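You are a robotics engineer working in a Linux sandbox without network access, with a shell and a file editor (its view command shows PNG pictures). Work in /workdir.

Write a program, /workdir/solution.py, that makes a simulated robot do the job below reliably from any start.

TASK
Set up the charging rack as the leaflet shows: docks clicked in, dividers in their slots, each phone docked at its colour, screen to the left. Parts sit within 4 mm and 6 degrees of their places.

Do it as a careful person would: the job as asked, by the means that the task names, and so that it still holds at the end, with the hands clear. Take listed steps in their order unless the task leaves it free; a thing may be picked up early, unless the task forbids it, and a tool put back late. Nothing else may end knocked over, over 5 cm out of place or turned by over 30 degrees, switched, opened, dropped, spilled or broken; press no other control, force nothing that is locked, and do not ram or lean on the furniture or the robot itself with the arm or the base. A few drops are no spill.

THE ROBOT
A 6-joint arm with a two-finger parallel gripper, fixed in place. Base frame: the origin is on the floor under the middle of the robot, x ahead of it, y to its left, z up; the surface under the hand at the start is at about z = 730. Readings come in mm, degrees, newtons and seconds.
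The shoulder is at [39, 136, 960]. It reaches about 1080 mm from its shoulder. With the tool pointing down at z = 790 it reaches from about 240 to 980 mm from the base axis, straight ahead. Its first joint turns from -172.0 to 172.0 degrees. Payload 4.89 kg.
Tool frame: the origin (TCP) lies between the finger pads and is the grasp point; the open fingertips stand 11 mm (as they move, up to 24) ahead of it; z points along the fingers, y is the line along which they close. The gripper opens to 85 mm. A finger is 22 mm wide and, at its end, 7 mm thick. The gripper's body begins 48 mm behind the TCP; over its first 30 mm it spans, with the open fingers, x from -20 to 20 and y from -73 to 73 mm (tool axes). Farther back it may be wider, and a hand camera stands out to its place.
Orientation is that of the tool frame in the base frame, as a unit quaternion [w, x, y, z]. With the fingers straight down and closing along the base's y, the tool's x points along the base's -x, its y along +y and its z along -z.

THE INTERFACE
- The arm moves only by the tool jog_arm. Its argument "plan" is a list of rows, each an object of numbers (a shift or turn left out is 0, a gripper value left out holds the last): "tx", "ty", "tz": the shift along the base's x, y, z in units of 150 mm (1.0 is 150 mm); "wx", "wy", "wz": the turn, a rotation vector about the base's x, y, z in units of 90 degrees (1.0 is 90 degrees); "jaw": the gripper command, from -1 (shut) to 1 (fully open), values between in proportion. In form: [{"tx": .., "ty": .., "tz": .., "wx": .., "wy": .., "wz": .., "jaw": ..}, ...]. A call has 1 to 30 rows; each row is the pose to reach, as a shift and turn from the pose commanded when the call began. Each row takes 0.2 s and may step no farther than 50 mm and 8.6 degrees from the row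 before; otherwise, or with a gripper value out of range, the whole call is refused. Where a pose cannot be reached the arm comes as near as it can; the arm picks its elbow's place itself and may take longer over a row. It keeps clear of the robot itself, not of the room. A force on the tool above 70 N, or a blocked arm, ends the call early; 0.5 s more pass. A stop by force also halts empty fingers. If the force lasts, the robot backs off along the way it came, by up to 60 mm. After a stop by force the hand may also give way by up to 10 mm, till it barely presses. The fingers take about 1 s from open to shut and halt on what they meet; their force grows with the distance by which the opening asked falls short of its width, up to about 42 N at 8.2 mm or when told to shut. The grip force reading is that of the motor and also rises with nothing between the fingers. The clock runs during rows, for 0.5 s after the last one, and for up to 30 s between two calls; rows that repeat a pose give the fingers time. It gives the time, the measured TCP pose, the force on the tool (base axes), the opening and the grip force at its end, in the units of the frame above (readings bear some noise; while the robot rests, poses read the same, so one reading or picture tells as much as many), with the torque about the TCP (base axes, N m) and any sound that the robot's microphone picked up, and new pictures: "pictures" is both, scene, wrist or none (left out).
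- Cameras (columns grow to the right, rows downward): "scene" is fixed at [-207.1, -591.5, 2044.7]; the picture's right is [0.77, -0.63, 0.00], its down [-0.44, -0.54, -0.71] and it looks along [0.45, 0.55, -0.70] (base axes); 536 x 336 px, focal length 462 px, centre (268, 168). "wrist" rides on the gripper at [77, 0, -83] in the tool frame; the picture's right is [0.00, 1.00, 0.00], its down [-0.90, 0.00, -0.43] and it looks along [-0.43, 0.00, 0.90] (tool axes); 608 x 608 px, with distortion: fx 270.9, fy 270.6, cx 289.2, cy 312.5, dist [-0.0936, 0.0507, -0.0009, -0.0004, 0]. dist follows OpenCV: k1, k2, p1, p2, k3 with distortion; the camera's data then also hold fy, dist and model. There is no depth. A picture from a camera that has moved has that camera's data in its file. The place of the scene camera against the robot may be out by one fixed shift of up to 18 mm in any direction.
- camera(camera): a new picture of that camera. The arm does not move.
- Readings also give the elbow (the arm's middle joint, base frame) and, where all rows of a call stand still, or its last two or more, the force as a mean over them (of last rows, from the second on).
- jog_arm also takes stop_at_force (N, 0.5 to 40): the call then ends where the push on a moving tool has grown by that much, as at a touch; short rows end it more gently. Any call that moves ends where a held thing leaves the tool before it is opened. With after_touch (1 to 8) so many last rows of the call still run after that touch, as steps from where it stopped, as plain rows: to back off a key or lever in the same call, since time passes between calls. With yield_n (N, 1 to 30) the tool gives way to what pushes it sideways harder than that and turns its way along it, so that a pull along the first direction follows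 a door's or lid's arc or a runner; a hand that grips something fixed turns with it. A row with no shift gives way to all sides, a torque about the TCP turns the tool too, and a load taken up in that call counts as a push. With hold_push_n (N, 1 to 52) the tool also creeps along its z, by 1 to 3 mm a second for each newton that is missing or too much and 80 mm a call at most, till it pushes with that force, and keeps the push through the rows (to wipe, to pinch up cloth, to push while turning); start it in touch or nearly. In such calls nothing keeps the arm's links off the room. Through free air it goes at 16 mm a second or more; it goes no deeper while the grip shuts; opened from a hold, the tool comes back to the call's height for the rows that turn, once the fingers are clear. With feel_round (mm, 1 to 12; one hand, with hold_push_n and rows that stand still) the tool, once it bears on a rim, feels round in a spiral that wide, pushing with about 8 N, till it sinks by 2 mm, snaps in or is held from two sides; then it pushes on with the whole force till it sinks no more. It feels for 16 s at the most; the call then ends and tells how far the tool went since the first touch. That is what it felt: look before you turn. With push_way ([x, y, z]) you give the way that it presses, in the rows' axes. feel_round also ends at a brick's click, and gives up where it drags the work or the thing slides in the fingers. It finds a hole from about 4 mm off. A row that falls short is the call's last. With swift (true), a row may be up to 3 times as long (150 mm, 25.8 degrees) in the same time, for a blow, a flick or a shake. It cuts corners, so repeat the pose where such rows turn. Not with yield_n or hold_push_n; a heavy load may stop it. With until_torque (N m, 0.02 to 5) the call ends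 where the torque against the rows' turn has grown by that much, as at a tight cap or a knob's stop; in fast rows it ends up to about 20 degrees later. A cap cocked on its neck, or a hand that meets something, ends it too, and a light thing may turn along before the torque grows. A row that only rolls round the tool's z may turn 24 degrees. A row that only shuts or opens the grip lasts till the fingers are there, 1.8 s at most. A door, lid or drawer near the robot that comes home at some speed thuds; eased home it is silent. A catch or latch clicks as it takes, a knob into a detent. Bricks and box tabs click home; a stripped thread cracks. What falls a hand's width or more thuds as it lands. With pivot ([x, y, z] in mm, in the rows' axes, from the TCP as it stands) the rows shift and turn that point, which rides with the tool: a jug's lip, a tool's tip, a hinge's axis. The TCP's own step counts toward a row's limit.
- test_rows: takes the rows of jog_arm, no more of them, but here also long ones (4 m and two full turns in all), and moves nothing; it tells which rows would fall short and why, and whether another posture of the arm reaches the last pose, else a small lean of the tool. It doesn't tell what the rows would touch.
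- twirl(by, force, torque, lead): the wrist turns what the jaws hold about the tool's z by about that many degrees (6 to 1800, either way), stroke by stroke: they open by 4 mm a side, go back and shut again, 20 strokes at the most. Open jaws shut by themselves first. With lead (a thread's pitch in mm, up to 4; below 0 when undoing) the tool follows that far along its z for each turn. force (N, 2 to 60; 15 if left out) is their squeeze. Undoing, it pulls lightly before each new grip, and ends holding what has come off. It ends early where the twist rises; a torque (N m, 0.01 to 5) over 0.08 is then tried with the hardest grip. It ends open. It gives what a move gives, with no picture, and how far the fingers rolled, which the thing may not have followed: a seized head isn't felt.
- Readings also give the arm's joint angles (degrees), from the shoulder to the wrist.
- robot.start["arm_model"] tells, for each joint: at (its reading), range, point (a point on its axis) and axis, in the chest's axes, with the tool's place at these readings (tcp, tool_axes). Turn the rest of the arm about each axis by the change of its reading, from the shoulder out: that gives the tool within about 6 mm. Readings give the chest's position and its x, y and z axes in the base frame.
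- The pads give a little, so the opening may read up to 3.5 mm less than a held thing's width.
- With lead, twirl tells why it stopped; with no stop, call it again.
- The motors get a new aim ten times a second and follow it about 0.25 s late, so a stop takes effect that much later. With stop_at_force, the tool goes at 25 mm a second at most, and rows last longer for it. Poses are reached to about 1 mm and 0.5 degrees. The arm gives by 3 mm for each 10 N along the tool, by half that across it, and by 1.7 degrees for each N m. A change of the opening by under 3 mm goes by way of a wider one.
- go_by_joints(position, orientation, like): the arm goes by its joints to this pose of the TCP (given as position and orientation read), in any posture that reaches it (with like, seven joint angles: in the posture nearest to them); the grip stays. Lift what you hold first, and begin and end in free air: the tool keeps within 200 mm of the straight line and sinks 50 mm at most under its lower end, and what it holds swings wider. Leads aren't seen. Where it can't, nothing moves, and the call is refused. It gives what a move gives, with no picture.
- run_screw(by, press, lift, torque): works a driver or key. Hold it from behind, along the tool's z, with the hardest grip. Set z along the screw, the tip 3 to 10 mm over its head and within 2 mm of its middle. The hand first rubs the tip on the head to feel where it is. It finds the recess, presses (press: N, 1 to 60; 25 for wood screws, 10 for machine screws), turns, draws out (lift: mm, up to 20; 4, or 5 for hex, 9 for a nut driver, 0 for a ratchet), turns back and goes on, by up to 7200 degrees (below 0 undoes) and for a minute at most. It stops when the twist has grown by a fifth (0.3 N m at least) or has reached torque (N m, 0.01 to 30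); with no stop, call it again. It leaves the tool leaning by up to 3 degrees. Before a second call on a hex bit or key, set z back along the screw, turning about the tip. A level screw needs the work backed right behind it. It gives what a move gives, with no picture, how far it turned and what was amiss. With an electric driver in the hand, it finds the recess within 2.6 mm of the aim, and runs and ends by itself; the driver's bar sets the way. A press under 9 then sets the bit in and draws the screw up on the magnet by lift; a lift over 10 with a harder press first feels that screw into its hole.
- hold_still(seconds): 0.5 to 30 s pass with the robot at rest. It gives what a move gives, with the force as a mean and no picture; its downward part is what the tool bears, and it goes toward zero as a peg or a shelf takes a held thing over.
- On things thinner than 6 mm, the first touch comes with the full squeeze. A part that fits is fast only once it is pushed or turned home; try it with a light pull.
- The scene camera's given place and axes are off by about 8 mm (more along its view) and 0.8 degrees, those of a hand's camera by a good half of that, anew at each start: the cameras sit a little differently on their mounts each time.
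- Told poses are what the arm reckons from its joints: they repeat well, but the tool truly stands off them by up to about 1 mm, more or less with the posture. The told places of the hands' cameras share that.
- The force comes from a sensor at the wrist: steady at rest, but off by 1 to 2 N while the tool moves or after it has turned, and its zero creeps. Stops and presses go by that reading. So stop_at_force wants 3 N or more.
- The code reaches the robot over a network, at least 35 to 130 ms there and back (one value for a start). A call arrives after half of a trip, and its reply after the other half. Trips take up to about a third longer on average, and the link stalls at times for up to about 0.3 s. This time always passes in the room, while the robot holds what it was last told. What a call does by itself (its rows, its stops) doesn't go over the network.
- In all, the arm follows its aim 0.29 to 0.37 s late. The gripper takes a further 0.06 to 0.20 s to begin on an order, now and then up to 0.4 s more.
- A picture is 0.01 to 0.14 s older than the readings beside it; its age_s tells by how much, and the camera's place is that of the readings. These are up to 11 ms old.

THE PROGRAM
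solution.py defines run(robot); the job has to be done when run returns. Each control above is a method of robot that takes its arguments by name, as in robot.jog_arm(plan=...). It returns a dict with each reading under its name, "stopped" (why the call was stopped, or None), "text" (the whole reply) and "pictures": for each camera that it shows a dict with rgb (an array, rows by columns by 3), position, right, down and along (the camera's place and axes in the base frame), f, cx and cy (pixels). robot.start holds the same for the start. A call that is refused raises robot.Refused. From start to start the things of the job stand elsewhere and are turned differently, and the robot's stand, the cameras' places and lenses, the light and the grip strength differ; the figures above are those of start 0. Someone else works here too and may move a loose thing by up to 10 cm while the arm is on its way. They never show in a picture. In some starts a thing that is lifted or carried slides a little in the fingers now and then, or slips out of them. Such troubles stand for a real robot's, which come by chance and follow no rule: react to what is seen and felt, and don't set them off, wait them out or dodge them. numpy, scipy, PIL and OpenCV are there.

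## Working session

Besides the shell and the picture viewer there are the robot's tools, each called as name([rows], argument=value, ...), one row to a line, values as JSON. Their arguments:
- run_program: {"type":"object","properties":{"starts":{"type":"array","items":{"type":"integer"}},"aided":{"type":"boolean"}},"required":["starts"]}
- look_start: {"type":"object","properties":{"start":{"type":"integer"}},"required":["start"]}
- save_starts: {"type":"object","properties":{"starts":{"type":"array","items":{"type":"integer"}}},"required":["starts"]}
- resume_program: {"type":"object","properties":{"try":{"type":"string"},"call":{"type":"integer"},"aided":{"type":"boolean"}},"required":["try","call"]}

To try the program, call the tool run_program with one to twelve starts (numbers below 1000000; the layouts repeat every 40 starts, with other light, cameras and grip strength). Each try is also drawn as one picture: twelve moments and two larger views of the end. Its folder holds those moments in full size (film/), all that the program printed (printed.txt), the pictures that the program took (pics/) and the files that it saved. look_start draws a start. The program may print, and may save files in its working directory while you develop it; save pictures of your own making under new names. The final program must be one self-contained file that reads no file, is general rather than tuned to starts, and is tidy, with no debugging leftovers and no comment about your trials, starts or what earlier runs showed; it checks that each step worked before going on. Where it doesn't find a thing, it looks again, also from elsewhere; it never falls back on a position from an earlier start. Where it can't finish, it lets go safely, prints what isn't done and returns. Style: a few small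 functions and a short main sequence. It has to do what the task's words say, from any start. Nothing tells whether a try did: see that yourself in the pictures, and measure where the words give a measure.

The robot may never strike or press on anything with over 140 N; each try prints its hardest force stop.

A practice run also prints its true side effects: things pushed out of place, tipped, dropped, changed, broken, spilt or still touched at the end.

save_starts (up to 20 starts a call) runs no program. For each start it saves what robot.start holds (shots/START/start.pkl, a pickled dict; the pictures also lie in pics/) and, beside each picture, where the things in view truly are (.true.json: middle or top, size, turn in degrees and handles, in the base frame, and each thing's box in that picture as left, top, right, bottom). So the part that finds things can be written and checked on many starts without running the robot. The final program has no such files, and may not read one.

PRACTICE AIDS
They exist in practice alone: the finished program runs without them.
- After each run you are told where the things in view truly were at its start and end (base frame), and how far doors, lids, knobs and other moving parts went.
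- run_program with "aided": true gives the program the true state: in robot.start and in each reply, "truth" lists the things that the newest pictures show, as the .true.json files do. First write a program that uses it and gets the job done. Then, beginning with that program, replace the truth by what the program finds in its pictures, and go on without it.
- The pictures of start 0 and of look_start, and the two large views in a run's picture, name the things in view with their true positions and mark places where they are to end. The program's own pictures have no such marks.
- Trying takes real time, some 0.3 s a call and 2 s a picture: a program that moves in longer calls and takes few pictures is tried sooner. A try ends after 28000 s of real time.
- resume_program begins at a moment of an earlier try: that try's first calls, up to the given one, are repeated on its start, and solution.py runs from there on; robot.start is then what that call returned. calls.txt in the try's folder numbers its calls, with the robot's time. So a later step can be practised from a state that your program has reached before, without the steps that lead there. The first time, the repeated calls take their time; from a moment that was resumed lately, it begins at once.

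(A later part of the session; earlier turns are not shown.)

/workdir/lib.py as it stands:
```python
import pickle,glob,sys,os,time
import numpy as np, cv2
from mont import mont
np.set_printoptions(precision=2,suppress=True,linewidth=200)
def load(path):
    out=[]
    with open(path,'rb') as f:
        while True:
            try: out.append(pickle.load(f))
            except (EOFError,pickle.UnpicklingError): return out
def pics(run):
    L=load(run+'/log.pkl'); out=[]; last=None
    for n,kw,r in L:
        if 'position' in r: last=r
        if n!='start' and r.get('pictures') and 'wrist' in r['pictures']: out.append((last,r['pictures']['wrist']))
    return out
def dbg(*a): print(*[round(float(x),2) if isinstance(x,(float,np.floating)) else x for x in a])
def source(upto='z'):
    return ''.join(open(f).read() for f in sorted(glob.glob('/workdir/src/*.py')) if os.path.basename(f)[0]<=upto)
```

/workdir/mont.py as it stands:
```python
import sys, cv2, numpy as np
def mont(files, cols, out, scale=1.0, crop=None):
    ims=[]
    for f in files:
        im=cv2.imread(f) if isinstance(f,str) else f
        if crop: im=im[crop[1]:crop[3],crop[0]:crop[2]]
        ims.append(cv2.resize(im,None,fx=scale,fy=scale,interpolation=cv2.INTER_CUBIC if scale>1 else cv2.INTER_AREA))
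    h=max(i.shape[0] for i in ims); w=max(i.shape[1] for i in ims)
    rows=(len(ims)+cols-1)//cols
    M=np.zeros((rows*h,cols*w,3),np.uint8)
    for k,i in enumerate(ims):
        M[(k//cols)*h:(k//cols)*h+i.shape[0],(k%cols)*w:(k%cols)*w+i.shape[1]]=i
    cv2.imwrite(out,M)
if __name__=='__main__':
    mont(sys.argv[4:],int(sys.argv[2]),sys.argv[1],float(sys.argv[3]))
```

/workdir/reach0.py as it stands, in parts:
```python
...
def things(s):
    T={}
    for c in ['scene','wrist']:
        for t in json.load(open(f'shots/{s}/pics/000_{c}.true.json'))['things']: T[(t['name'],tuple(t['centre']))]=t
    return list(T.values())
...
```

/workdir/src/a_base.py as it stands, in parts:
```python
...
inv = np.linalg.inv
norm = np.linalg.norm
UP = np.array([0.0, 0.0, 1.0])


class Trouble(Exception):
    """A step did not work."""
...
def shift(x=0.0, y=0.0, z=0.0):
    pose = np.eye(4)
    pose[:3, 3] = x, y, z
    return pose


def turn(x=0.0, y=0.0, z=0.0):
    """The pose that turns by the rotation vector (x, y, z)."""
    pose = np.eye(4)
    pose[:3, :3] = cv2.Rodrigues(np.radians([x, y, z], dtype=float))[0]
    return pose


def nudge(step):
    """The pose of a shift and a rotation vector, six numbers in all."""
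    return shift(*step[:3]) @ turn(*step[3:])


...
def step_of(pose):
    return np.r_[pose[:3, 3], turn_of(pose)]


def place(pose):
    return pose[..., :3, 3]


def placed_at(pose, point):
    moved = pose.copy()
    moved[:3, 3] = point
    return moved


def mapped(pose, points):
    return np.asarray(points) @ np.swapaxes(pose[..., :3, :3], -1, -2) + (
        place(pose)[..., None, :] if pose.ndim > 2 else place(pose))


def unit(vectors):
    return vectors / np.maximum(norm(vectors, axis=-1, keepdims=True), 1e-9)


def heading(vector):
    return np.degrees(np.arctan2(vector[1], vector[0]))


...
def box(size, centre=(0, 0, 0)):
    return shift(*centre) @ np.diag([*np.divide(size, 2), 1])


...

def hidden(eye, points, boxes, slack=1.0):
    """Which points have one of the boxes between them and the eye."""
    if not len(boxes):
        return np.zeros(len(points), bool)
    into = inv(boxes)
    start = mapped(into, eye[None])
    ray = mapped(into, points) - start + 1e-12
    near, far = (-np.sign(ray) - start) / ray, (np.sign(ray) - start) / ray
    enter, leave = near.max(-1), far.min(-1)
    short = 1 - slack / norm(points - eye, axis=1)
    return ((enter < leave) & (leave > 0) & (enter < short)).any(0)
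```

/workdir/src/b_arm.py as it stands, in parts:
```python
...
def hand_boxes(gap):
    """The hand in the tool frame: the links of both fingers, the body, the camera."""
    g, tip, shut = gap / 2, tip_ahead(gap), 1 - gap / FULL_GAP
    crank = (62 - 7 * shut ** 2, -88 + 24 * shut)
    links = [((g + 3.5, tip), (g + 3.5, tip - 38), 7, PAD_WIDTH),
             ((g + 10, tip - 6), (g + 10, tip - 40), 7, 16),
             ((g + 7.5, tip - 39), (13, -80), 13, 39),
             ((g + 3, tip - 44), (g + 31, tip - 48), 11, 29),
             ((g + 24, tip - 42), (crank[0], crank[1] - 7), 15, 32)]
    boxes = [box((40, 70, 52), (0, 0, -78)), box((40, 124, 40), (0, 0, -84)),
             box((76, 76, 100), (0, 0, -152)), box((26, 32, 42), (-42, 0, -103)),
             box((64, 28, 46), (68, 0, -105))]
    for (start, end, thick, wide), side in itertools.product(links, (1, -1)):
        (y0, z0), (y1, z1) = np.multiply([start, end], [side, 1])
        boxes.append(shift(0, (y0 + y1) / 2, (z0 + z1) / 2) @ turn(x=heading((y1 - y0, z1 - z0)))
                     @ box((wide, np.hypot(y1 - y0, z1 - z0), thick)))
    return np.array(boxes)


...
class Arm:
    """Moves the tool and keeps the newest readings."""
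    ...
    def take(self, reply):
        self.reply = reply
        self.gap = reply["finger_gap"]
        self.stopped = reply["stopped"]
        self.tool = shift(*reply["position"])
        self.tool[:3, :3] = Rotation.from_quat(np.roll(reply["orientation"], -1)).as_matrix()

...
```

```bash
cd /workdir; cat > src/c_things.py <<'E'


# ---------------------------------------------------------------- the things

TABLE = 730.0
PHONE_ORDER = ("red", "blue", "green", "yellow", "white", "purple")


class Shape:
    """Painted boxes, the main one first. `marks` are flat and lie on the main one."""

    def __init__(self, kind, solids, marks=(), rounded=0.0, grain=6.0):
        self.kind, self.rounded = kind, rounded
        self.paints = np.array([PAINTS.index(paint) for _, paint in [*solids, *marks]])
        self.boxes = np.array([piece for piece, _ in [*solids, *marks]])
        self.solids = self.boxes[:len(solids)]
        self.size = 2 * np.diag(self.boxes[0])[:3]
        self.corners = mapped(self.solids, CORNERS).reshape(-1, 3)
        self.spots = self.spread_spots(grain)
        self.edges = self.spread_edges(grain * 0.6)

    def spread_spots(self, grain):
        """Points all over the surface: place, outward area and paint."""
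        rows = []
        for solid, paint in zip(self.solids, self.paints):
            size = 2 * np.diag(solid)[:3]
            for axis, side in itertools.product(range(3), (-1, 1)):
                ticks = [[side] if k == axis else middles(size[k], grain) for k in range(3)]
                points = mapped(solid, list(itertools.product(*ticks)))
                area = np.eye(3)[axis] * side * size.prod() / size[axis] / len(points)
                rows += [[*point, *area, paint] for point in points]
        rows = np.array(rows)
        for mark, paint in list(zip(self.boxes, self.paints))[len(self.solids):]:
            rows[np.abs(mapped(inv(mark), rows[:, :3])).max(1) < 1, 6] = paint
        return rows[:, :3], rows[:, 3:6], rows[:, 6].astype(int)

    def spread_edges(self, grain):
        """Points along the edges: place, the two faces' normals, rounding and paint."""
        rows = []
        for index, (piece, paint) in enumerate(zip(self.boxes, self.paints)):
            radius = self.rounded if index == 0 else 0.0
            half = np.diag(piece)[:3] - radius
            for axis, s, t in itertools.product(range(3), (-1, 1), (-1, 1)):
                way, a, b = np.roll(np.eye(3), -axis, axis=0) * [[1], [s], [t]]
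                reach = half[axis] - 1.5 - 1.5 * radius
                rows += [[*(place(piece) + half * (a + b) + way * reach * tick), *a, *b, radius, paint]
                         for tick in middles(2 * reach, grain)]
        rows = np.array(rows)
        return rows[:, :3], rows[:, 3:6], rows[:, 6:9], rows[:, 9], rows[:, 10].astype(int)


def middles(length, grain):
    """The middles of the pieces, about `grain` long, of a length; scaled to -1..1."""
    count = int(np.ceil(max(length, 0) / grain))
    return (2 * np.arange(count) + 1) / max(count, 1) - 1


def row(count, pitch):
    """Places along y, from left to right."""
    return pitch * ((count - 1) / 2 - np.arange(count))


def phone_shape(colour):
    return Shape("phone", [(box((58, 9, 122)), colour)],
                 [(box((52, 0.1, 112), (0, 4.5, 0)), "glass")], rounded=2.5, grain=8)


def holder_shape(width, length):
    return Shape("holder", [(box((width, length, 18), (0, 0, -9)), "wood")], grain=12)


DOCK = Shape("dock", [(box((66, 18, 25)), "white"), (box((12, 4, 9), (0, 0, -17)), "white")],
             [(box((58.5, 9.6, 0.1), (0, 0, 12.5)), "shade")], grain=5)
DIVIDER = Shape("divider", [(box((70, 4, 62)), "black")], grain=7)
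PHONES = [phone_shape(colour) for colour in PHONE_ORDER]
RACK = Shape("rack", [(box((100, 330, 21), (-6, 0, -10.5)), "grey")],
             [(box((70.3, 4.3, 0.1), (0, y, 0)), "black") for y in row(7, 50)]
             + [(box((12.1, 4.6, 0.1), (0, y, 0)), "black") for y in row(6, 50)]
             + [(box((13, 30, 0.1), (-45.45, y, 0)), colour) for y, colour in zip(row(6, 50), PHONE_ORDER)],
             grain=12)
LEAFLET = Shape("leaflet", [(box((2, 370, 266), (1, 0, 133)), "paper")], grain=20)
# Each holder, with the places of the parts that it may hold.
HOLDERS = [(holder_shape(84, 222), [DIVIDER], [shift(0, y, 18) for y in row(7, 32)]),
           (holder_shape(73, 240), PHONES, [shift(0, y, 48) for y in row(6, 42)]),
           (holder_shape(60, 282), [DOCK], [shift(0, y, 12.5) for y in row(6, 50)])]


class Thing:
    """A shape at a pose in the base frame."""

    def __init__(self, shape, pose):
        self.shape, self.pose = shape, pose

    @property
    def solids(self):
        return self.pose @ self.shape.solids


def solids_of(things):
    return np.concatenate([np.empty((0, 4, 4))] + [thing.solids for thing in things])
E
python - <<'E'
import re
p='/workdir/src/a_base.py'; t=open(p).read()
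t=t.replace('UP = np.array([0.0, 0.0, 1.0])\n','UP = np.array([0.0, 0.0, 1.0])\nCORNERS = np.array(list(itertools.product((-1.0, 1.0), repeat=3)))\n')
i=t.index('def hidden')
t=t[:i]+'''def ray_hits(into, eye, rays):
    """How far along each ray from `eye` a box begins; `into` is the box's inverse."""
    start = mapped(into, eye[None])
    rays = rays @ np.swapaxes(into[..., :3, :3], -1, -2) + 1e-12
    enter = ((-np.sign(rays) - start) / rays).max(-1)
    leave = ((np.sign(rays) - start) / rays).min(-1)
    return np.where((enter < leave) & (enter > 0), enter, np.inf)
'''
open(p,'w').write(t)
p='/workdir/src/b_arm.py'; t=open(p).read()
t=t.replace('''    boxes = [box((40, 70, 52), (0, 0, -78)), box((40, 124, 40), (0, 0, -84)),
             box((76, 76, 100), (0, 0, -152)), box((26, 32, 42), (-42, 0, -103)),
             box((64, 28, 46), (68, 0, -105))]''','''    boxes = [box((64, 28, 46), (68, 0, -105)), box((40, 70, 52), (0, 0, -78)),
             box((40, 124, 40), (0, 0, -84)), box((76, 76, 100), (0, 0, -152)),
             box((26, 32, 42), (-42, 0, -103))]''').replace("the links of both fingers, the body, the camera.","the camera, the body and the links of both fingers.")
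open(p,'w').write(t)
E
cat > src/bb_view.py <<'E'


# ---------------------------------------------------------------- pictures

# Paints as seen beside the table: logs of red / green, blue / green and brightness,
# each against the table's, and their spreads.
LOOKS = {
    "table": ((0.0, 0.0, 0.0), (0.025, 0.025, 0.3)),
    "wood": ((0.52, -0.38, -0.5), (0.08, 0.12, 0.4)),
    "grey": ((0.13, 0.19, -0.1), (0.03, 0.03, 0.25)),
    "white": ((0.16, 0.1, 0.2), (0.035, 0.035, 0.3)),
    "black": ((0.13, 0.13, -1.2), (0.07, 0.07, 0.4)),
    "red": ((1.3, 0.1, -0.4), (0.3, 0.1, 0.3)),
    "blue": ((-0.5, 0.65, -0.3), (0.2, 0.12, 0.3)),
    "green": ((-0.7, -0.5, -0.3), (0.25, 0.15, 0.3)),
    "yellow": ((0.35, -1.3, 0.0), (0.06, 0.4, 0.3)),
    "purple": ((0.6, 0.85, -0.2), (0.12, 0.2, 0.3)),
    "shade": ((0.15, 0.1, -0.6), (0.05, 0.05, 0.4)),
    "glass": ((0.1, 0.1, -1.4), (0.2, 0.15, 0.5)),
    "paper": ((0.16, 0.08, 0.35), (0.035, 0.035, 0.25)),
}
PAINTS = list(LOOKS)


def tones(image):
    """Each pixel's two log colour ratios and log brightness, against the table's."""
    red, green, blue = np.moveaxis(cv2.GaussianBlur(image, (0, 0), 0.7) + 8, -1, 0)
    tone = np.log(np.stack([red / green, blue / green, red + green + blue], -1))
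    greenish = (np.abs(tone[..., :2].sum(-1) + 0.3) < 0.15) & (tone[..., :2].max(-1) < 0.03) & (green > 60)
    return tone - np.median(tone[greenish], axis=0)


def likeness(tone):
    """For each paint, how well each pixel matches it, as a log likelihood."""
    fits = [-3.5 * np.log1p((((tone - np.float32(mean)) / np.float32(spread)) ** 2).sum(-1) / 4)
            - np.float32(np.log(np.prod(spread))) for mean, spread in LOOKS.values()]
    return np.logaddexp(fits, np.float32(-1.0))


class View:
    """A picture from the hand's camera; `mount` corrects the camera's told pose."""

    def __init__(self, picture, mount, tool, gap):
        axes = np.transpose([picture["right"], picture["down"], picture["along"]])
        self.told = shift(*picture["position"])
        self.told[:3, :3] = Rotation.from_matrix(axes).as_matrix()
        self.pose = self.told @ mount
        self.focal = np.array([picture["f"], picture["fy"]])
        self.centre = np.array([picture["cx"], picture["cy"]])
        self.dist = np.array(picture["dist"])
        self.image = picture["rgb"].astype(np.float32)
        self.like = likeness(tones(self.image))
        self.tool = tool
        self.hand = tool @ hand_boxes(gap)[1:]

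    @property
    def eye(self):
        return place(self.pose)

    def pixels(self, points):
        """Column and row of each point; far outside for a point behind the camera."""
        x, y, z = np.moveaxis((points - self.eye) @ self.pose[:3, :3], -1, 0)
        z = np.maximum(z, 1.0)
        x, y = x / z, y / z
        k1, k2, p1, p2, _ = self.dist
        r = x * x + y * y
        gain = 1 + k1 * r + k2 * r * r + 2 * (p1 * y + p2 * x)
        return np.stack([x * gain + p2 * r, y * gain + p1 * r], -1) * self.focal + self.centre

    def inside(self, pixels, border=0):
        return ((pixels >= border) & (pixels <= np.subtract(self.image.shape[1::-1], border + 1))).all(-1)

    def sees(self, points, boxes):
        """Which points are in the picture and hidden neither by the boxes nor by the hand."""
        rays = points - self.eye
        first = ray_hits(inv(np.concatenate([boxes, self.hand])), self.eye, unit(rays)).min(0)
        return self.inside(self.pixels(points), 6) & (first > norm(rays, axis=1) - 1.0)

    def rays(self, step):
        """The direction of every `step`-th pixel."""
        grid = np.dstack(np.mgrid[:self.image.shape[0]:step, :self.image.shape[1]:step][::-1])
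        flat = cv2.undistortPoints(((grid - self.centre) / self.focal).reshape(-1, 1, 2), np.eye(3), self.dist)
        return unit(np.insert(flat.reshape(grid.shape), 2, 1, axis=-1)) @ self.pose[:3, :3].T

    def expected(self, things):
        """Range and paint that the things, the hand and the table would give each pixel."""
        rays = self.rays(2)
        depth = np.full(rays.shape[:2], np.inf)
        paint = np.zeros(depth.shape, int)
        pieces = [(piece @ box((2.2, 2.2, 2.2)), 0) for piece in self.hand]
        pieces += [piece for thing in things for piece in zip(thing.pose @ thing.shape.boxes, thing.shape.paints)]
        for piece, colour in pieces:
            corners = np.clip(self.pixels(mapped(piece, CORNERS)) / 2, -99, 9999).astype(int)
            (left, top), (right, bottom) = np.maximum([corners.min(0) - 8, corners.max(0) + 8], 0)
            window = np.s_[top:bottom, left:right]
            hits = ray_hits(inv(piece), self.eye, rays[window])
            paint[window][hits < depth[window]] = colour
            depth[window] = np.minimum(depth[window], hits)
        return [cv2.resize(layer.astype(np.float32), self.image.shape[1::-1], interpolation=cv2.INTER_NEAREST)
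                for layer in (depth, paint)]
E
cat > src/d_see.py <<'E'


# ---------------------------------------------------------------- finding things

class Evidence:
    """What the views show beyond the things that are known."""

    def __init__(self, views, known):
        self.layers = []
        for view in views:
            depth, paint = view.expected(known)
            before = np.take_along_axis(view.like, paint.astype(int)[None], 0)
            self.layers.append((view, depth, np.tanh((view.like - before) / 3)))

    def gains(self, points, paints):
        """For each view: which points it shows, and how much better the paints suit them."""
        for view, depth, gain in self.layers:
            pixels = view.pixels(points)
            seen = view.inside(pixels)
            u, v = np.moveaxis(np.where(seen[..., None], pixels + 0.5, 0).astype(int), -1, 0)
            seen &= norm(points - view.eye, axis=-1) < depth[v, u] + 2
            yield view, seen, gain[paints, v, u]

    def weigh(self, shape, poses):
        """For each pose of the shape: the pixels that it explains better, and those it covers."""
        spots, areas, paints = shape.spots
        points, areas = mapped(poses, spots), areas @ np.swapaxes(poses[:, :3, :3], 1, 2)
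        better, covered = 0.0, 1e-6
        for view, seen, gain in self.gains(points, paints):
            back = view.eye - points
            size = seen * np.maximum((areas * back).sum(-1), 0) / norm(back, axis=-1) ** 3 * view.focal.prod()
            better, covered = better + (size * gain).sum(-1), covered + size.sum(-1)
        return better, covered

    def seeds(self, shape, heights, around, radius, count):
        """Separate points near `around` where the views agree on the shape's paint."""
        span = np.arange(-radius, radius + 1, 5.0)
        grid = np.stack(np.meshgrid(span + around[0], span + around[1], heights, indexing="ij"), -1)
        votes = [(seen * gain, seen) for _, seen, gain in self.gains(grid, shape.paints[0])]
        score = sum(vote for vote, _ in votes) / (sum(seen for _, seen in votes) + 0.5)
        score = ndimage.gaussian_filter(score, (shape.size.max() / 60,) * 2 + (0,))
        peaks = (score == ndimage.maximum_filter(score, (9, 9, 99))) & (score > 0.1)
        return grid[peaks][np.argsort(-score[peaks])[:count]]

    def climb(self, shape, poses, spread, rounds=14, keep=12, brood=20):
        """The best pose that small random steps from the best of `poses` lead to."""
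        chance = np.random.default_rng(0)
        poses = poses[np.argsort(-self.weigh(shape, poses)[0])[:keep]]
        for scale in np.geomspace(1, 0.1, rounds):
            steps = chance.normal(size=(brood, len(poses), 6)) * spread * scale
            steps *= chance.random(steps.shape) < 0.6
            steps[0] = 0
            trials = stepped(poses, steps)
            if spread[2]:
                trials[..., 2, 3] += np.maximum(TABLE - mapped(trials, shape.corners)[..., 2].min(-1), 0)
            score = self.weigh(shape, trials.reshape(-1, 4, 4))[0].reshape(brood, -1)
            poses = trials[score.argmax(0), np.arange(len(poses))]
        return poses[score.max(0).argmax()]

    def support(self, thing):
        """The share of the thing's pixels that speak for it, less those against it."""
        better, covered = self.weigh(thing.shape, thing.pose[None])
        return better[0] / (covered[0] + 50)


def stepped(poses, steps):
    """The poses, turned about their own places and shifted; both in the base's axes."""
    moved = np.broadcast_to(poses, steps.shape[:-1] + (4, 4)).copy()
    turns = Rotation.from_rotvec(steps[..., 3:].reshape(-1, 3), degrees=True).as_matrix()
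    moved[..., :3, :3] = turns.reshape(*steps.shape[:-1], 3, 3) @ moved[..., :3, :3]
    moved[..., :3, 3] += steps[..., :3]
    return moved


def outline(view, thing, others):
    """The visible points of the thing's outline, their outward directions and their paints."""
    points, a, b, radius, paints = thing.shape.edges
    points, a, b = mapped(thing.pose, points), a @ thing.pose[:3, :3].T, b @ thing.pose[:3, :3].T
    back = view.eye - points
    outward = unit(np.cross(np.cross(a, b), back))
    outward *= np.sign((outward * (a + b)).sum(1))[:, None]
    keep = (a * back).sum(1) * (b * back).sum(1) < 0
    points, outward = (points + radius[:, None] * outward)[keep], outward[keep]
    own = thing.solids[int(thing.shape.rounded > 0):]
    seen = view.sees(points, np.concatenate([others, own])) & view.sees(points + 1.5 * outward, others)
    return points[seen], outward[seen], np.cross(a, b)[keep][seen], paints[keep][seen]


def match_edges(view, thing, others, span):
    """Finds the thing's outline in the picture, up to `span` mm from where it is expected.
    Gives the points in the thing's frame, their pixels and the edges' normals there."""
    points, outward, along, paints = outline(view, thing, others)
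    at = view.pixels(points)
    tangent = unit(view.pixels(points + along) - at)
    normal = view.pixels(points + outward) - at
    normal -= tangent * (normal * tangent).sum(1)[:, None]
    reach = np.clip(span * norm(normal, axis=1), 1.5, 14)[:, None]
    normal = unit(normal)
    ticks = np.arange(-17, 17.1, 0.5)
    lines = (at[:, None] + ticks[:, None] * normal[:, None])[None] + np.multiply.outer([-1, 0, 1], tangent)[:, :, None]
    v, u = lines[..., 1], lines[..., 0]
    colour = np.stack([ndimage.map_coordinates(view.image[..., k], [v, u], order=1).mean(0) for k in range(3)], -1)
    own = ndimage.map_coordinates(view.like, [np.broadcast_to(paints[:, None], u[1].shape), v[1], u[1]], order=1)
    slope = norm(ndimage.gaussian_filter1d(colour, 1.5, axis=1, order=1), axis=2)
    leaves = np.clip((np.roll(own, 4, axis=1) - np.roll(own, -4, axis=1)) / 3, 0.02, 1)
    peak = (slope >= np.roll(slope, 1, axis=1)) & (slope > np.roll(slope, -1, axis=1)) & (np.abs(ticks) <= reach)
    score = peak * np.sqrt(slope) * leaves * np.exp(-(ticks / reach) ** 2)
    best, rows = score.argmax(1), np.arange(len(points))
    low, top, high = (slope[rows, best + k] for k in (-1, 0, 1))
    offset = ticks[best] + 0.25 * (low - high) / np.minimum(low - 2 * top + high, -1e-6)
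    found = (score[rows, best] > 0.2) & (top > 2.5)
    return mapped(inv(thing.pose), points[found]), (at + offset[:, None] * normal)[found], normal[found], len(points)


def misfits(view, pose, match):
    points, pixels, normals, _ = match
    return ((view.pixels(mapped(pose, points)) - pixels) * normals).sum(1)


def softened(errors, scale):
    """Errors whose squares add up to a cost that outliers hardly raise."""
    return np.sign(errors) * np.sqrt(np.log1p((errors / scale) ** 2))


def fit(things, views, known, slack, spans=(4, 2.5, 1.5), frame=None):
    """Moves the things, as one body, onto their edges in the views. `slack` tells how far
    they are likely to be off along and about the axes of `frame`, by default the first's own.
    Gives the share of the outline that matches in the end."""
    frame = things[0].pose if frame is None else frame
    starts, step = [thing.pose for thing in things], np.zeros(6)

    def poses(step):
        return [frame @ nudge(step * slack) @ inv(frame) @ start for start in starts]

    def errors(step):
        moved = poses(step)
        return np.concatenate([misfits(view, moved[k], match) for view, k, match in matches])

    for span in spans:
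        matches = [(view, k, match_edges(view, thing, solids_of(set(known) - {thing}), span))
                   for view in views for k, thing in enumerate(things)]
        step = least_squares(lambda step: np.r_[softened(errors(step), 0.25 * span + 0.3), step], step).x
        for thing, pose in zip(things, poses(step)):
            thing.pose = pose
    return (np.abs(errors(step)) < 1).sum() / (sum(match[3] for _, _, match in matches) + 3)


def calibrate(rack, views, known):
    """Fits the rack's pose together with the camera's seat on the hand, and gives the latter."""
    start, step = rack.pose, np.zeros(12)

    def errors(step):
        rack.pose = start @ nudge(step[:6] * [9, 9, 9, 0.2, 0.2, 3])
        for view in views:
            view.pose = view.told @ nudge(step[6:] * [5, 5, 5, 0.5, 0.5, 0.5])
        return np.concatenate([misfits(view, rack.pose, match) for view, match in zip(views, matches)])

    for spans in ((6, 3, 2), None, None):
        matches = []
        for view in views:
            seen = Thing(RACK, rack.pose)
            if spans:
                seen.pose = Evidence([view], []).climb(RACK, rack.pose[None], np.array([8, 8, 0, 0, 0, 1]), keep=1)
                fit([seen], [view], known, [5, 5, 5, 0.5, 0.5, 1], spans)
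            matches.append(match_edges(view, seen, solids_of(set(known) - {rack}), 1.5))
        step = least_squares(lambda step: np.r_[softened(errors(step), 3 if spans else 0.7), step], step).x
        left = errors(step)
    dbg('calibrated', step[6:] * [5, 5, 5, 0.5, 0.5, 0.5], step_of(rack.pose), np.median(np.abs(left)), len(left))
    return inv(views[0].told) @ views[0].pose


def flat_search(evidence, shape, height, around, radius, spins, lean=0.0):
    """The best pose for a thing that stands flat with its origin at `height`."""
    seeds = evidence.seeds(shape, [height], around, radius, 6)
    offsets = np.array(list(itertools.product((-30, 0, 30), (-60, -30, 0, 30, 60), [0])))
    poses = [shift(*seed) @ turn(z=spin) @ shift(*offset) @ turn(y=lean)
             for seed in seeds for spin in spins for offset in offsets]
    if not poses:
        return None
    return Thing(shape, evidence.climb(shape, np.array(poses), np.array([12, 12, 0, 0, 0, 6]), keep=8))
E
cat > tmp/t2.py <<'E'
import sys; sys.path.insert(0,'/workdir')
from lib import *
exec(source('d'))
def views(run,mount=np.eye(4)):
    a=Arm.__new__(Arm); out=[]
    for last,p in pics(run):
        a.take(last); out.append(View(p,mount,a.tool,a.gap))
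    return out
def draw(view,things,scale=1,crop=None,known=None):
    im=cv2.resize(view.image[...,::-1].astype(np.uint8),None,fx=scale,fy=scale,interpolation=cv2.INTER_CUBIC)
    for t in things:
        p=outline(view,t,solids_of(set(known or things)-{t}))[0]
        for u,v in view.pixels(p): cv2.circle(im,(int(((u+.5)*scale-.5)*16),int(((v+.5)*scale-.5)*16)),12,(255,0,255),-1,cv2.LINE_AA,4)
    return im if crop is None else im[int(crop[1]*scale):int(crop[3]*scale),int(crop[0]*scale):int(crop[2]*scale)]
if __name__=='__main__':
  out={}
  for r in sorted(glob.glob('runs/010_*')):
    t0=time.time(); V=views(r); t1=time.time()
    rack=flat_search(Evidence(V[:1],[]),RACK,751,(650,280),400,range(-30,31,15))
    s=Evidence(V[:1],[]).support(rack); t2=time.time()
    q=fit([rack],V[:1],[],[8,8,8,.5,.5,3],(8,5,3,2))
    print(r,step_of(rack.pose),round(s,2),round(q,2))
    m=calibrate(rack,[V[0]]+V[4:9],[]); print('   ',np.diff([t0,t1,t2,time.time()]))
    out[r]=(m,rack.pose)
  pickle.dump(out,open('tmp/cal.pkl','wb'))
E
python tmp/t2.py
```

```text
runs/010_start100 [735.49 220.01 754.21   0.27  -0.24   0.03] 0.83 0.86
calibrated [ 3.26 -2.89 -1.33  0.27 -0.32 -0.18] [730.56 220.5  752.61   0.02  -0.04   0.05] 0.23 1909
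    [3.66 0.4  1.46]
runs/010_start103 [730.32 360.23 758.48  -0.29   0.02  -0.5 ] 0.74 0.86
calibrated [ 2.74 -4.77  7.34  0.1   0.76  0.04] [729.65 369.45 750.62   0.05   0.1   -0.22] 0.2 2026
    [3.   0.48 1.9 ]
runs/010_start105 [676.32 317.44 760.04  -0.3   -0.31   0.08] 0.78 0.91
calibrated [ 0.02  0.12 10.22  0.36  0.37  0.09] [680.51 320.46 751.18  -0.04  -0.04   0.22] 0.13 1970
    [4.58 0.54 1.45]
runs/010_start111 [679.74 422.92 752.06   0.02   0.09   0.32] 0.81 0.9
calibrated [-2.44  0.14 -0.56  0.06 -0.17  0.18] [680.07 419.69 751.72   0.04   0.04   0.12] 0.15 2008
    [3.54 0.51 1.92]
runs/010_start113 [628.54 310.76 751.98  -0.36  -0.29  -0.01] 0.79 0.92
calibrated [ 4.58 -0.94  1.12 -0.2   0.33  0.27] [629.78 318.49 751.67   0.02   0.13   0.03] 0.25 1699
    [3.77 0.44 1.22]
runs/010_start117 [681.73 418.89 742.57  -0.41   0.46   0.49] 0.7 0.9
calibrated [-0.62 -1.53 -7.83 -0.59  0.02  0.76] [680.94 419.56 751.17   0.03   0.1   -0.06] 0.16 2114
    [3.28 0.4  1.35]
runs/010_start82 [677.96 267.36 750.19  -0.5   -0.28   0.19] 0.74 0.95
calibrated [-0.49  3.57  0.71  0.24  0.24  0.41] [679.22 269.4  751.49  -0.03  -0.02   0.13] 0.11 2055
    [3.46 0.46 1.53]
runs/010_start85 [587.13 365.11 736.74  -0.25   0.32  -0.26] 0.78 0.96
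calibrated [  2.63   0.82 -16.2   -0.36   0.28   0.12] [579.63 370.05 750.98  -0.     0.17  -0.16] 0.16 1990
    [3.16 0.47 1.78]
runs/010_start86 [680.18 368.14 753.05   0.06   0.26  -0.76] 0.81 0.92
calibrated [-1.6  -0.94  1.12 -0.25  0.54 -0.68] [680.51 369.87 752.22  -0.05   0.02   0.11] 0.17 2047
    [4.21 0.47 1.51]
runs/010_start90 [682.48 317.54 749.07  -0.33  -0.03  -0.19] 0.77 0.91
calibrated [-1.9   0.02 -4.77  0.14  0.57 -0.03] [678.48 320.11 752.7   -0.04   0.23   0.13] 0.19 1893
    [4.   0.52 1.72]
runs/010_start97 [677.84 215.92 748.81  -0.2   -0.07   0.08] 0.8 0.91
calibrated [ 2.38  4.09 -1.03  0.14  0.12 -0.02] [679.36 219.26 751.72  -0.13   0.02   0.23] 0.17 1874
    [4.31 0.52 1.86]
runs/010_start99 [729.91 266.96 749.74   0.35   0.22  -0.53] 0.77 0.88
calibrated [ 3.32 -0.6  -1.9  -0.19  0.01 -0.62] [729.65 269.74 751.84   0.07   0.16  -0.03] 0.11 1643
    [4.42 0.55 1.96]
```

```bash
cd /workdir; python - <<'E'
p='/workdir/src/d_see.py'; t=open(p).read()
i=t.index('    def climb'); j=t.index('    def support')
t=t[:i]+'''    def climb(self, shape, poses, spread, keep=1, rounds=14, brood=20):
        """The best thing that small random steps from the `keep` best of `poses` lead to."""
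        chance = np.random.default_rng(0)
        poses = np.array(poses)
        poses = poses[np.argsort(-self.weigh(shape, poses)[0])[:keep]]
        for scale in np.geomspace(1, 0.1, rounds):
            steps = chance.normal(size=(brood, len(poses), 6)) * spread * scale
            steps *= chance.random(steps.shape) < 0.6
            steps[0] = 0
            trials = stepped(poses, steps)
            if spread[2]:
                trials[..., 2, 3] += np.maximum(TABLE - mapped(trials, shape.corners)[..., 2].min(-1), 0)
            score = self.weigh(shape, trials.reshape(-1, 4, 4))[0].reshape(brood, -1)
            poses = trials[score.argmax(0), np.arange(len(poses))]
        return Thing(shape, poses[score.max(0).argmax()])

    def worth(self, thing):
        return self.weigh(thing.shape, thing.pose[None])[0][0]

'''+t[j:]
t=t.replace("seen.pose = Evidence([view], []).climb(RACK, rack.pose[None], np.array([8, 8, 0, 0, 0, 1]), keep=1)","seen = Evidence([view], []).climb(RACK, [rack.pose], (8, 8, 0, 0, 0, 1))")
i=t.index('def flat_search')
t=t[:i]+'''def standing(evidence, shape, height, spins, around, radius, count=6):
    """Likely poses of a thing that stands flat with its origin at `height`."""
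    offsets = list(itertools.product((-25, 0, 25), range(-90, 91, 30), [0]))
    return [evidence.climb(shape, [shift(*seed) @ turn(z=spin) @ shift(*offset) for spin in spins for offset in offsets],
                           (12, 12, 0, 0, 0, 6), keep=2)
            for seed in evidence.seeds(shape, [height], around, radius, count)]


def stock(evidence, holder, shapes, places):
    """The parts that stand in a holder's places."""
    parts = []
    for spot in places:
        part = max((Thing(shape, holder.pose @ spot @ turn(z=spin)) for shape in shapes for spin in (0, 180)),
                   key=evidence.worth)
        dbg('   stock', PAINTS[part.shape.paints[0]], evidence.support(part))
        if evidence.support(part) > 0.2:
            parts.append(part)
    return parts


def find_holder(views, known, shape, shapes, places, around, radius):
    """A holder and the parts in it."""
    evidence = Evidence(views, known)
    found = []
    for holder in standing(evidence, shape, TABLE + 18, range(0, 180, 15), around, radius, 8):
        parts = [max((Thing(part, holder.pose @ spot) for part in shapes), key=evidence.worth) for spot in places]
        found.append((evidence.support(holder) + np.mean([evidence.support(part) for part in parts]), holder))
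        dbg('  cand', step_of(holder.pose), evidence.support(holder), found[-1][0])
    score, holder = max(found, key=lambda pair: pair[0], default=(0, None))
    if score < 0.3:
        raise Trouble(f"the holder of the {shapes[0].kind}s is not in sight")
    fit([holder], views, known, [4, 4, 0.3, 0.1, 0.1, 2])
    parts = stock(evidence, holder, shapes, places)
    q = fit([holder, *parts], views, [*known, holder, *parts], [3, 3, 0.5, 0.1, 0.1, 1.5])
    dbg('holder', step_of(holder.pose), score, q)
    return holder, parts
'''
open(p,'w').write(t)
E
cat > tmp/t3.py <<'E'
exec(open('/workdir/tmp/t2.py').read().split("if __name__")[0])
C=pickle.load(open('tmp/cal.pkl','rb')); out={}; ims=[]
dbg0=dbg
def dbg(*a):
    if a[0]=='holder' or len(sys.argv)>1: dbg0(*a)
for r in sorted(glob.glob('runs/010_*'+(sys.argv[1] if len(sys.argv)>1 else ''))):
    V=views(r,C[r][0]); known=[Thing(RACK,C[r][1])]; T=pickle.load(open(r+'/truth.pkl','rb')); t0=time.time()
    print(r)
    for sh,parts,places in HOLDERS:
        h,ps=find_holder(V[:4],known,sh,parts,places,place(known[0].pose),450); known+=[h,*ps]
        e=[]
        for p in ps:
            t=min([t for t in T if p.shape.kind in t['name']],key=lambda t:norm(t['centre']-place(p.pose)))
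            e.append(np.r_[place(p.pose)-t['centre'],(heading(p.pose[:3,1])-t['yaw']+90)%180-90])
            if p.shape.kind=='phone' and (PAINTS[p.shape.paints[0]] not in t['name'] or p.pose[0,1]>0): print('WRONG')
        print('    ',len(ps),np.median(e,0),np.abs(e).max(0))
    print(time.time()-t0); out[r]=[(t.shape.kind,t.shape.size,t.shape.paints[0],t.pose) for t in known]
    ims.append(draw(V[0],known)[150:400])
pickle.dump(out,open('tmp/known.pkl','wb')); mont(ims,3,'tmp/m.png')
E
python tmp/t3.py 117 | cut -c1-150
```

```text
runs/010_start117
  cand [845.86 457.76 748.     0.     0.   177.51] 0.18 0.2
  cand [835.13 457.06 748.     0.     0.   176.54] 0.18 0.24
  cand [668.43 685.84 748.     0.     0.    83.48] 0.52 0.5
  cand [647.19 687.79 748.     0.     0.    84.55] 0.52 0.52
  cand [674.02 124.56 748.     0.     0.   104.71] 0.41 1.1
  cand [ 762.61 -123.29  748.      0.      0.     15.24] -0.21 -0.51
  cand [845.94 469.16 748.     0.     0.    -2.64] 0.18 0.22
  cand [834.42 458.24 748.     0.     0.   176.88] 0.18 0.24
   stock black 0.63
   stock black 0.72
   stock black 0.7
   stock black 0.73
   stock black 0.75
   stock black 0.75
   stock black 0.69
holder [672.89 123.96 746.16  -0.17   0.13 104.47] 1.1 0.79
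     7 [ 0.88  0.01 -1.84 -0.53] [0.92 0.03 1.85 0.53]
  cand [841.01 463.75 748.     0.     0.    -3.64] 0.34 0.57
  cand [653.51 681.34 748.     0.     0.    84.59] 0.62 1.11
  cand [652.57 681.89 748.     0.     0.    84.69] 0.62 1.09
  cand [840.69 463.91 748.     0.     0.    -3.36] 0.34 0.57
  cand [840.41 463.81 748.     0.     0.    -3.02] 0.33 0.56
   stock blue 0.51
   stock yellow 0.64
   stock purple 0.62
   stock red 0.43
   stock white 0.38
   stock green 0.44
holder [653.76 681.46 747.4   -0.06   0.06  84.46] 1.11 0.71
WRONG
     6 [ 1.16 -0.47 -0.6  -0.54] [1.47 0.61 0.62 0.54]
  cand [837.16 484.15 748.     0.     0.   175.74] 0.5 0.91
  cand [837.11 484.21 748.     0.     0.   176.39] 0.5 0.9
   stock white -0.2
   stock white 0.9
   stock white 0.9
   stock white 0.9
   stock white 0.17
   stock white -0.17
holder [836.42 483.66 746.78  -0.1   -0.21 176.45] 0.91 0.94
     3 [ -2.14 -50.33   3.21   0.45] [  5.24 100.23   3.34   0.45]
7.083212614059448
```

```bash
cd /workdir; python - <<'E'
p='/workdir/src/d_see.py'; t=open(p).read()
t=t.replace('''        step = least_squares(lambda step: np.r_[softened(errors(step), 0.25 * span + 0.3), step], step).x
        for thing''','''        trust = np.sqrt(40 / (40 + len(errors(step))))
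        step = least_squares(lambda step: np.r_[trust * softened(errors(step), 0.25 * span + 0.3), step], step).x
        for thing''')
open(p,'w').write(t)
p='/workdir/tmp/t3.py'; t=open(p).read()
t=t.replace("print('WRONG')","print('WRONG',t['name'],p.pose[0,1])")
open(p,'w').write(t)
E
python tmp/t3.py | cut -c1-150
```

```text
runs/010_start100
holder [818.41 -80.95 747.79  -0.01   0.01  66.5 ] 1.04 0.79
     7 [ 1.1   0.34 -0.21  0.5 ] [1.45 0.78 0.22 0.5 ]
holder [748.94 525.57 748.33   0.01   0.    76.87] 0.95 0.68
     6 [ 0.45  0.07  0.33 -0.13] [0.7  0.43 0.35 0.13]
holder [842.84 207.62 748.24  -0.01  -0.01  -3.86] 1.11 0.74
     5 [ -2.84 -49.32   4.75   0.14] [  9.58 149.1    4.76   0.14]
7.97845721244812
runs/010_start103
holder [689.02  95.75 747.07   0.01   0.   111.07] 1.07 0.77
     7 [-1.12 -0.24 -0.93  0.07] [1.56 0.73 0.94 0.07]
holder [894.93 347.8  747.88  -0.01  -0.    -2.54] 0.93 0.19
WRONG small white phone 0.0443005190511721
WRONG small white phone 0.0443005190511721
WRONG small red phone 0.0443005190511721
WRONG small red phone 0.0443005190511721
WRONG small purple phone 0.0443005190511721
WRONG small purple phone 0.0443005190511721
     6 [ 138.93 -286.19   -0.12   61.46] [174.14 373.09   0.14  61.46]Traceback (most recent call last):
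  File "/workdir/tmp/t3.py", line 10, in <module>
    h,ps=find_holder(V[:4],known,sh,parts,places,place(known[0].pose),450); known+=[h,*ps]
         ~~~~~~~~~~~^^^^^^^^^^^^^^^^^^^^^^^^^^^^^^^^^^^^^^^^^^^^^^^^^^^^^^
  File "<string>", line 666, in find_holder
Trouble: the holder of the docks is not in sight
```

View /workdir/tmp/m.png

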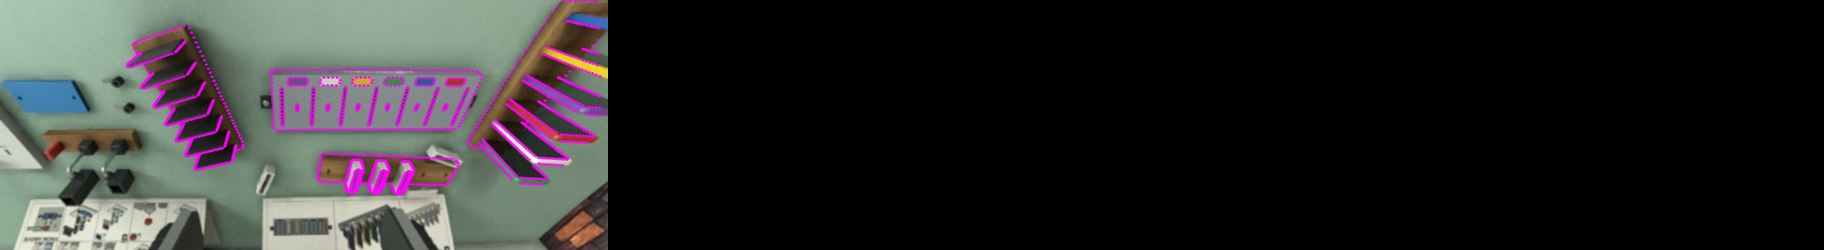

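```bash
cd /workdir; python - <<'E'
p='/workdir/src/d_see.py'; t=open(p).read()
t=t.replace('''        parts = [max((Thing(part, holder.pose @ spot) for part in shapes), key=evidence.worth) for spot in places]
        found.append((evidence.support(holder) + np.mean([evidence.support(part) for part in parts]), holder))
''','''        parts = np.array([[evidence.support(Thing(part, holder.pose @ spot)) for part in shapes] for spot in places])
        found.append((evidence.support(holder) + min(parts.max(0).mean(), parts.max(1).mean()), holder))
''')
t+='''

def find_leaflets(views, known, around):
    """The leaflets, which lean back on their stands."""
    span = range(-720, 721, 40)
    poses = [shift(around[0] + x, around[1] + y, TABLE) @ turn(y=27) for x in span for y in span if abs(x) < 450]
    leaflets = []
    for _ in range(2):
        evidence = Evidence(views, known + leaflets)
        leaflet = evidence.climb(LEAFLET, poses, (20, 20, 0, 0, 0, 4), keep=4)
        s = evidence.support(leaflet)
        q = fit([leaflet], views, known, [8, 8, 0.5, 0.2, 2, 2], (12, 8, 5, 3), placed_at(np.eye(4), place(leaflet.pose)))
        dbg('leaflet', step_of(leaflet.pose), s, q)
        if s > 0.3:
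            leaflets.append(leaflet)
    return leaflets
'''
open(p,'w').write(t)
p='/workdir/tmp/t3.py'; t=open(p).read()
t=t.replace("    print(r)\n","    print(r); known+=find_leaflets(V[:4],known,place(known[0].pose))\n").replace("a[0]=='holder'","a[0]=='leaflet'").replace("        print('    ',len(ps),np.median(e,0),np.abs(e).max(0))","        print('    ',len(ps),np.median(e,0) if parts[0].kind!='dock' else '',end='')").replace("[150:400]","[150:520]")
open(p,'w').write(t)
E
python tmp/t3.py | cut -c1-150
```

```text
runs/010_start100
leaflet [879.43 271.66 730.02  -0.35  24.4    0.79] 0.81 0.14
leaflet [ 977.69 -264.69  730.01    0.05   27.62   -0.26] 0.81 0.4
     7 [ 1.1   0.34 -0.21  0.5 ]     6 [ 0.45  0.07  0.33 -0.13]     5 11.317771196365356
runs/010_start103
leaflet [900.51 302.35 729.97  -2.26  27.57   9.8 ] 0.76 0.16
leaflet [ 971.6  -145.88  730.11    0.08   27.99   -0.26] 0.92 0.64
     7 [-1.12 -0.24 -0.93  0.07]     6 [-0.07 -1.28 -0.11 -0.2 ]Traceback (most recent call last):
  File "/workdir/tmp/t3.py", line 10, in <module>
    h,ps=find_holder(V[:4],known,sh,parts,places,place(known[0].pose),450); known+=[h,*ps]
         ~~~~~~~~~~~^^^^^^^^^^^^^^^^^^^^^^^^^^^^^^^^^^^^^^^^^^^^^^^^^^^^^^
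  File "<string>", line 666, in find_holder
Trouble: the holder of the docks is not in sight
```

View /workdir/tmp/m.png

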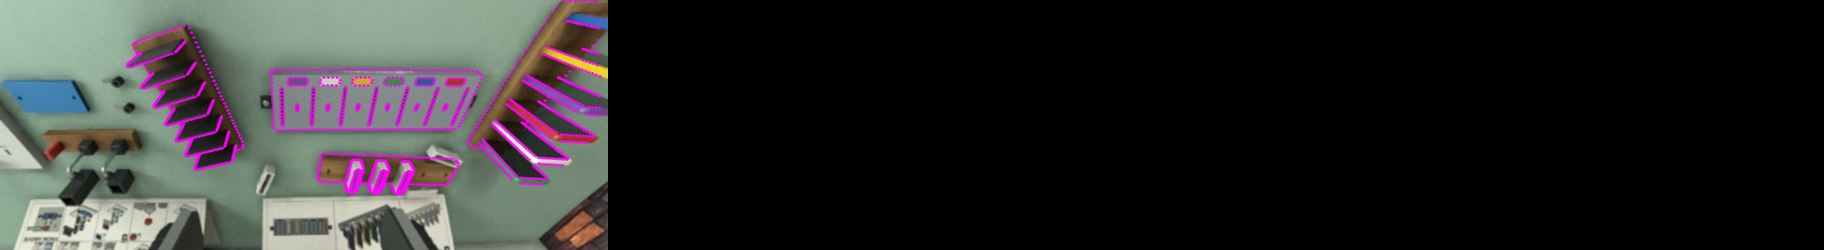

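```bash
cd /workdir; python - <<'E'
p='/workdir/src/d_see.py'; t=open(p).read()
t=t.replace("    parts = stock(evidence, holder, shapes, places)","    parts = stock(Evidence(views, [*known, holder]), holder, shapes, places)")
open(p,'w').write(t)
p='/workdir/tmp/t3.py'; t=open(p).read()
t=t.replace("    print(r); known+=find_leaflets(V[:4],known,place(known[0].pose))\n","    print(r)\n").replace("    print(time.time()-t0);","    known+=find_leaflets(V[:4],known,place(known[0].pose));")
open(p,'w').write(t)
E
python tmp/t3.py | cut -c1-170
```

```text
runs/010_start100
     7 [ 1.1   0.34 -0.21  0.5 ]     5 [ 0.4   0.25  0.35 -0.14]     5 leaflet [921.11 288.22 730.13  -0.3   27.19   1.63] 0.87 0.54
leaflet [ 977.56 -264.49  730.03    0.05   27.6    -0.26] 0.81 0.43
runs/010_start103
     7 [-1.12 -0.24 -0.93  0.07]     6 [-0.07 -1.28 -0.11 -0.2 ]     6 leaflet [963.26 312.74 730.19   0.85  23.69  -2.77] 0.86 0.38
leaflet [ 971.6  -145.88  730.11    0.08   27.99   -0.26] 0.92 0.64
runs/010_start105
     7 [ 0.23  0.93 -0.57  0.42]     6 [-0.3   0.49 -0.35 -0.04]     4 leaflet [927.49 323.47 730.16   0.11  24.43  -0.43] 0.88 0.55
leaflet [ 927.02 -194.22  730.17   -0.13   27.88    0.65] 0.93 0.68
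runs/010_start111
     7 [-0.07  0.02 -0.52 -0.21]     6 [-0.3  -0.66  0.11 -0.07]     4 leaflet [927.8  495.44 730.13  -0.16  26.14   0.5 ] 0.92 0.64
leaflet [926.31 -95.11 730.15  -0.07  27.81   0.54] 0.93 0.75
runs/010_start113
     7 [-0.2  -0.99 -0.53  0.33]WRONG small blue phone 0.9986215564240868
     6 [-0.54 -1.72 -0.25 -0.01]     4 leaflet [851.33 388.01 730.09   0.59  28.84  -2.92] 0.89 0.64
leaflet [ 875.09 -164.73  729.99   -0.01   27.4     0.04] 0.84 0.55
runs/010_start117
     7 [ 0.7   0.03 -0.68 -0.5 ]WRONG small blue phone 0.995325017314224
     6 [ 1.13 -0.55 -0.31 -0.54]     3 leaflet [924.59 404.79 730.11  -0.1   27.55   0.41] 0.9 0.67
leaflet [924.83 -95.24 730.14  -0.03  27.47   0.04] 0.92 0.72
runs/010_start82
     7 [-0.49 -0.3  -0.53  0.38]     6 [-1.28 -0.29 -0.18  0.62]     4 leaflet [910.74 273.45 730.12  -0.86  27.23   3.71] 0.89 0.7
leaflet [924.9  -86.52 730.09  -0.06  25.94   0.29] 0.48 0.49
runs/010_start85
     7 [-1.19  0.24 -0.74 -0.51]     0 nan     5 leaflet [819.98 358.72 730.07   0.18  27.95  -0.74] 0.89 0.62
leaflet [ 822.06 -145.45  730.15    0.02   28.46   -0.03] 0.94 0.85
runs/010_start86
     7 [ 0.61 -0.45 -0.19  0.33]     6 [ 0.26  0.03  0.16 -0.26]     5 leaflet [917.   431.72 730.11  -0.57  27.4    2.33] 0.92 0.61
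leaflet [ 927.46 -144.93  730.16   -0.04   27.04    0.13] 0.94 0.78
runs/010_start90
     7 [-1.56  0.1  -0.    0.44]     5 [-1.77  0.37  0.21  0.43]     4 leaflet [896.63 253.08 730.14  -0.45  27.31   2.11] 0.87 0.67
leaflet [ 924.94 -106.55  730.03   -0.12   26.56    0.58] 0.84 0.56
runs/010_start97
     7 [-0.73  0.23  0.    1.01]     6 [-1.09 -0.75 -0.27 -0.31]     3 leaflet [909.38 261.86 730.07  -0.91  27.82   4.08] 0.88 0.65
leaflet [925.36 -98.43 730.12  -0.12  25.98   0.35] 0.39 0.4
runs/010_start99
     7 [-0.63  0.18 -0.51  0.5 ]     2 [-1.46 -0.5   0.08  0.14]     4 leaflet [969.67 252.17 730.1   -0.24  28.01   1.25] 0.86 0.69
leaflet [ 974.39 -122.66  730.1     0.06   26.72   -0.43] 0.73 0.49
numpy/_core/fromnumeric.py:3860: RuntimeWarning: Mean of empty slice.
  return _methods._mean(a, axis=axis, dtype=dtype,
numpy/_core/_methods.py:144: RuntimeWarning: invalid value encountered in scalar divide
  ret = ret.dtype.type(ret / rcount)
```

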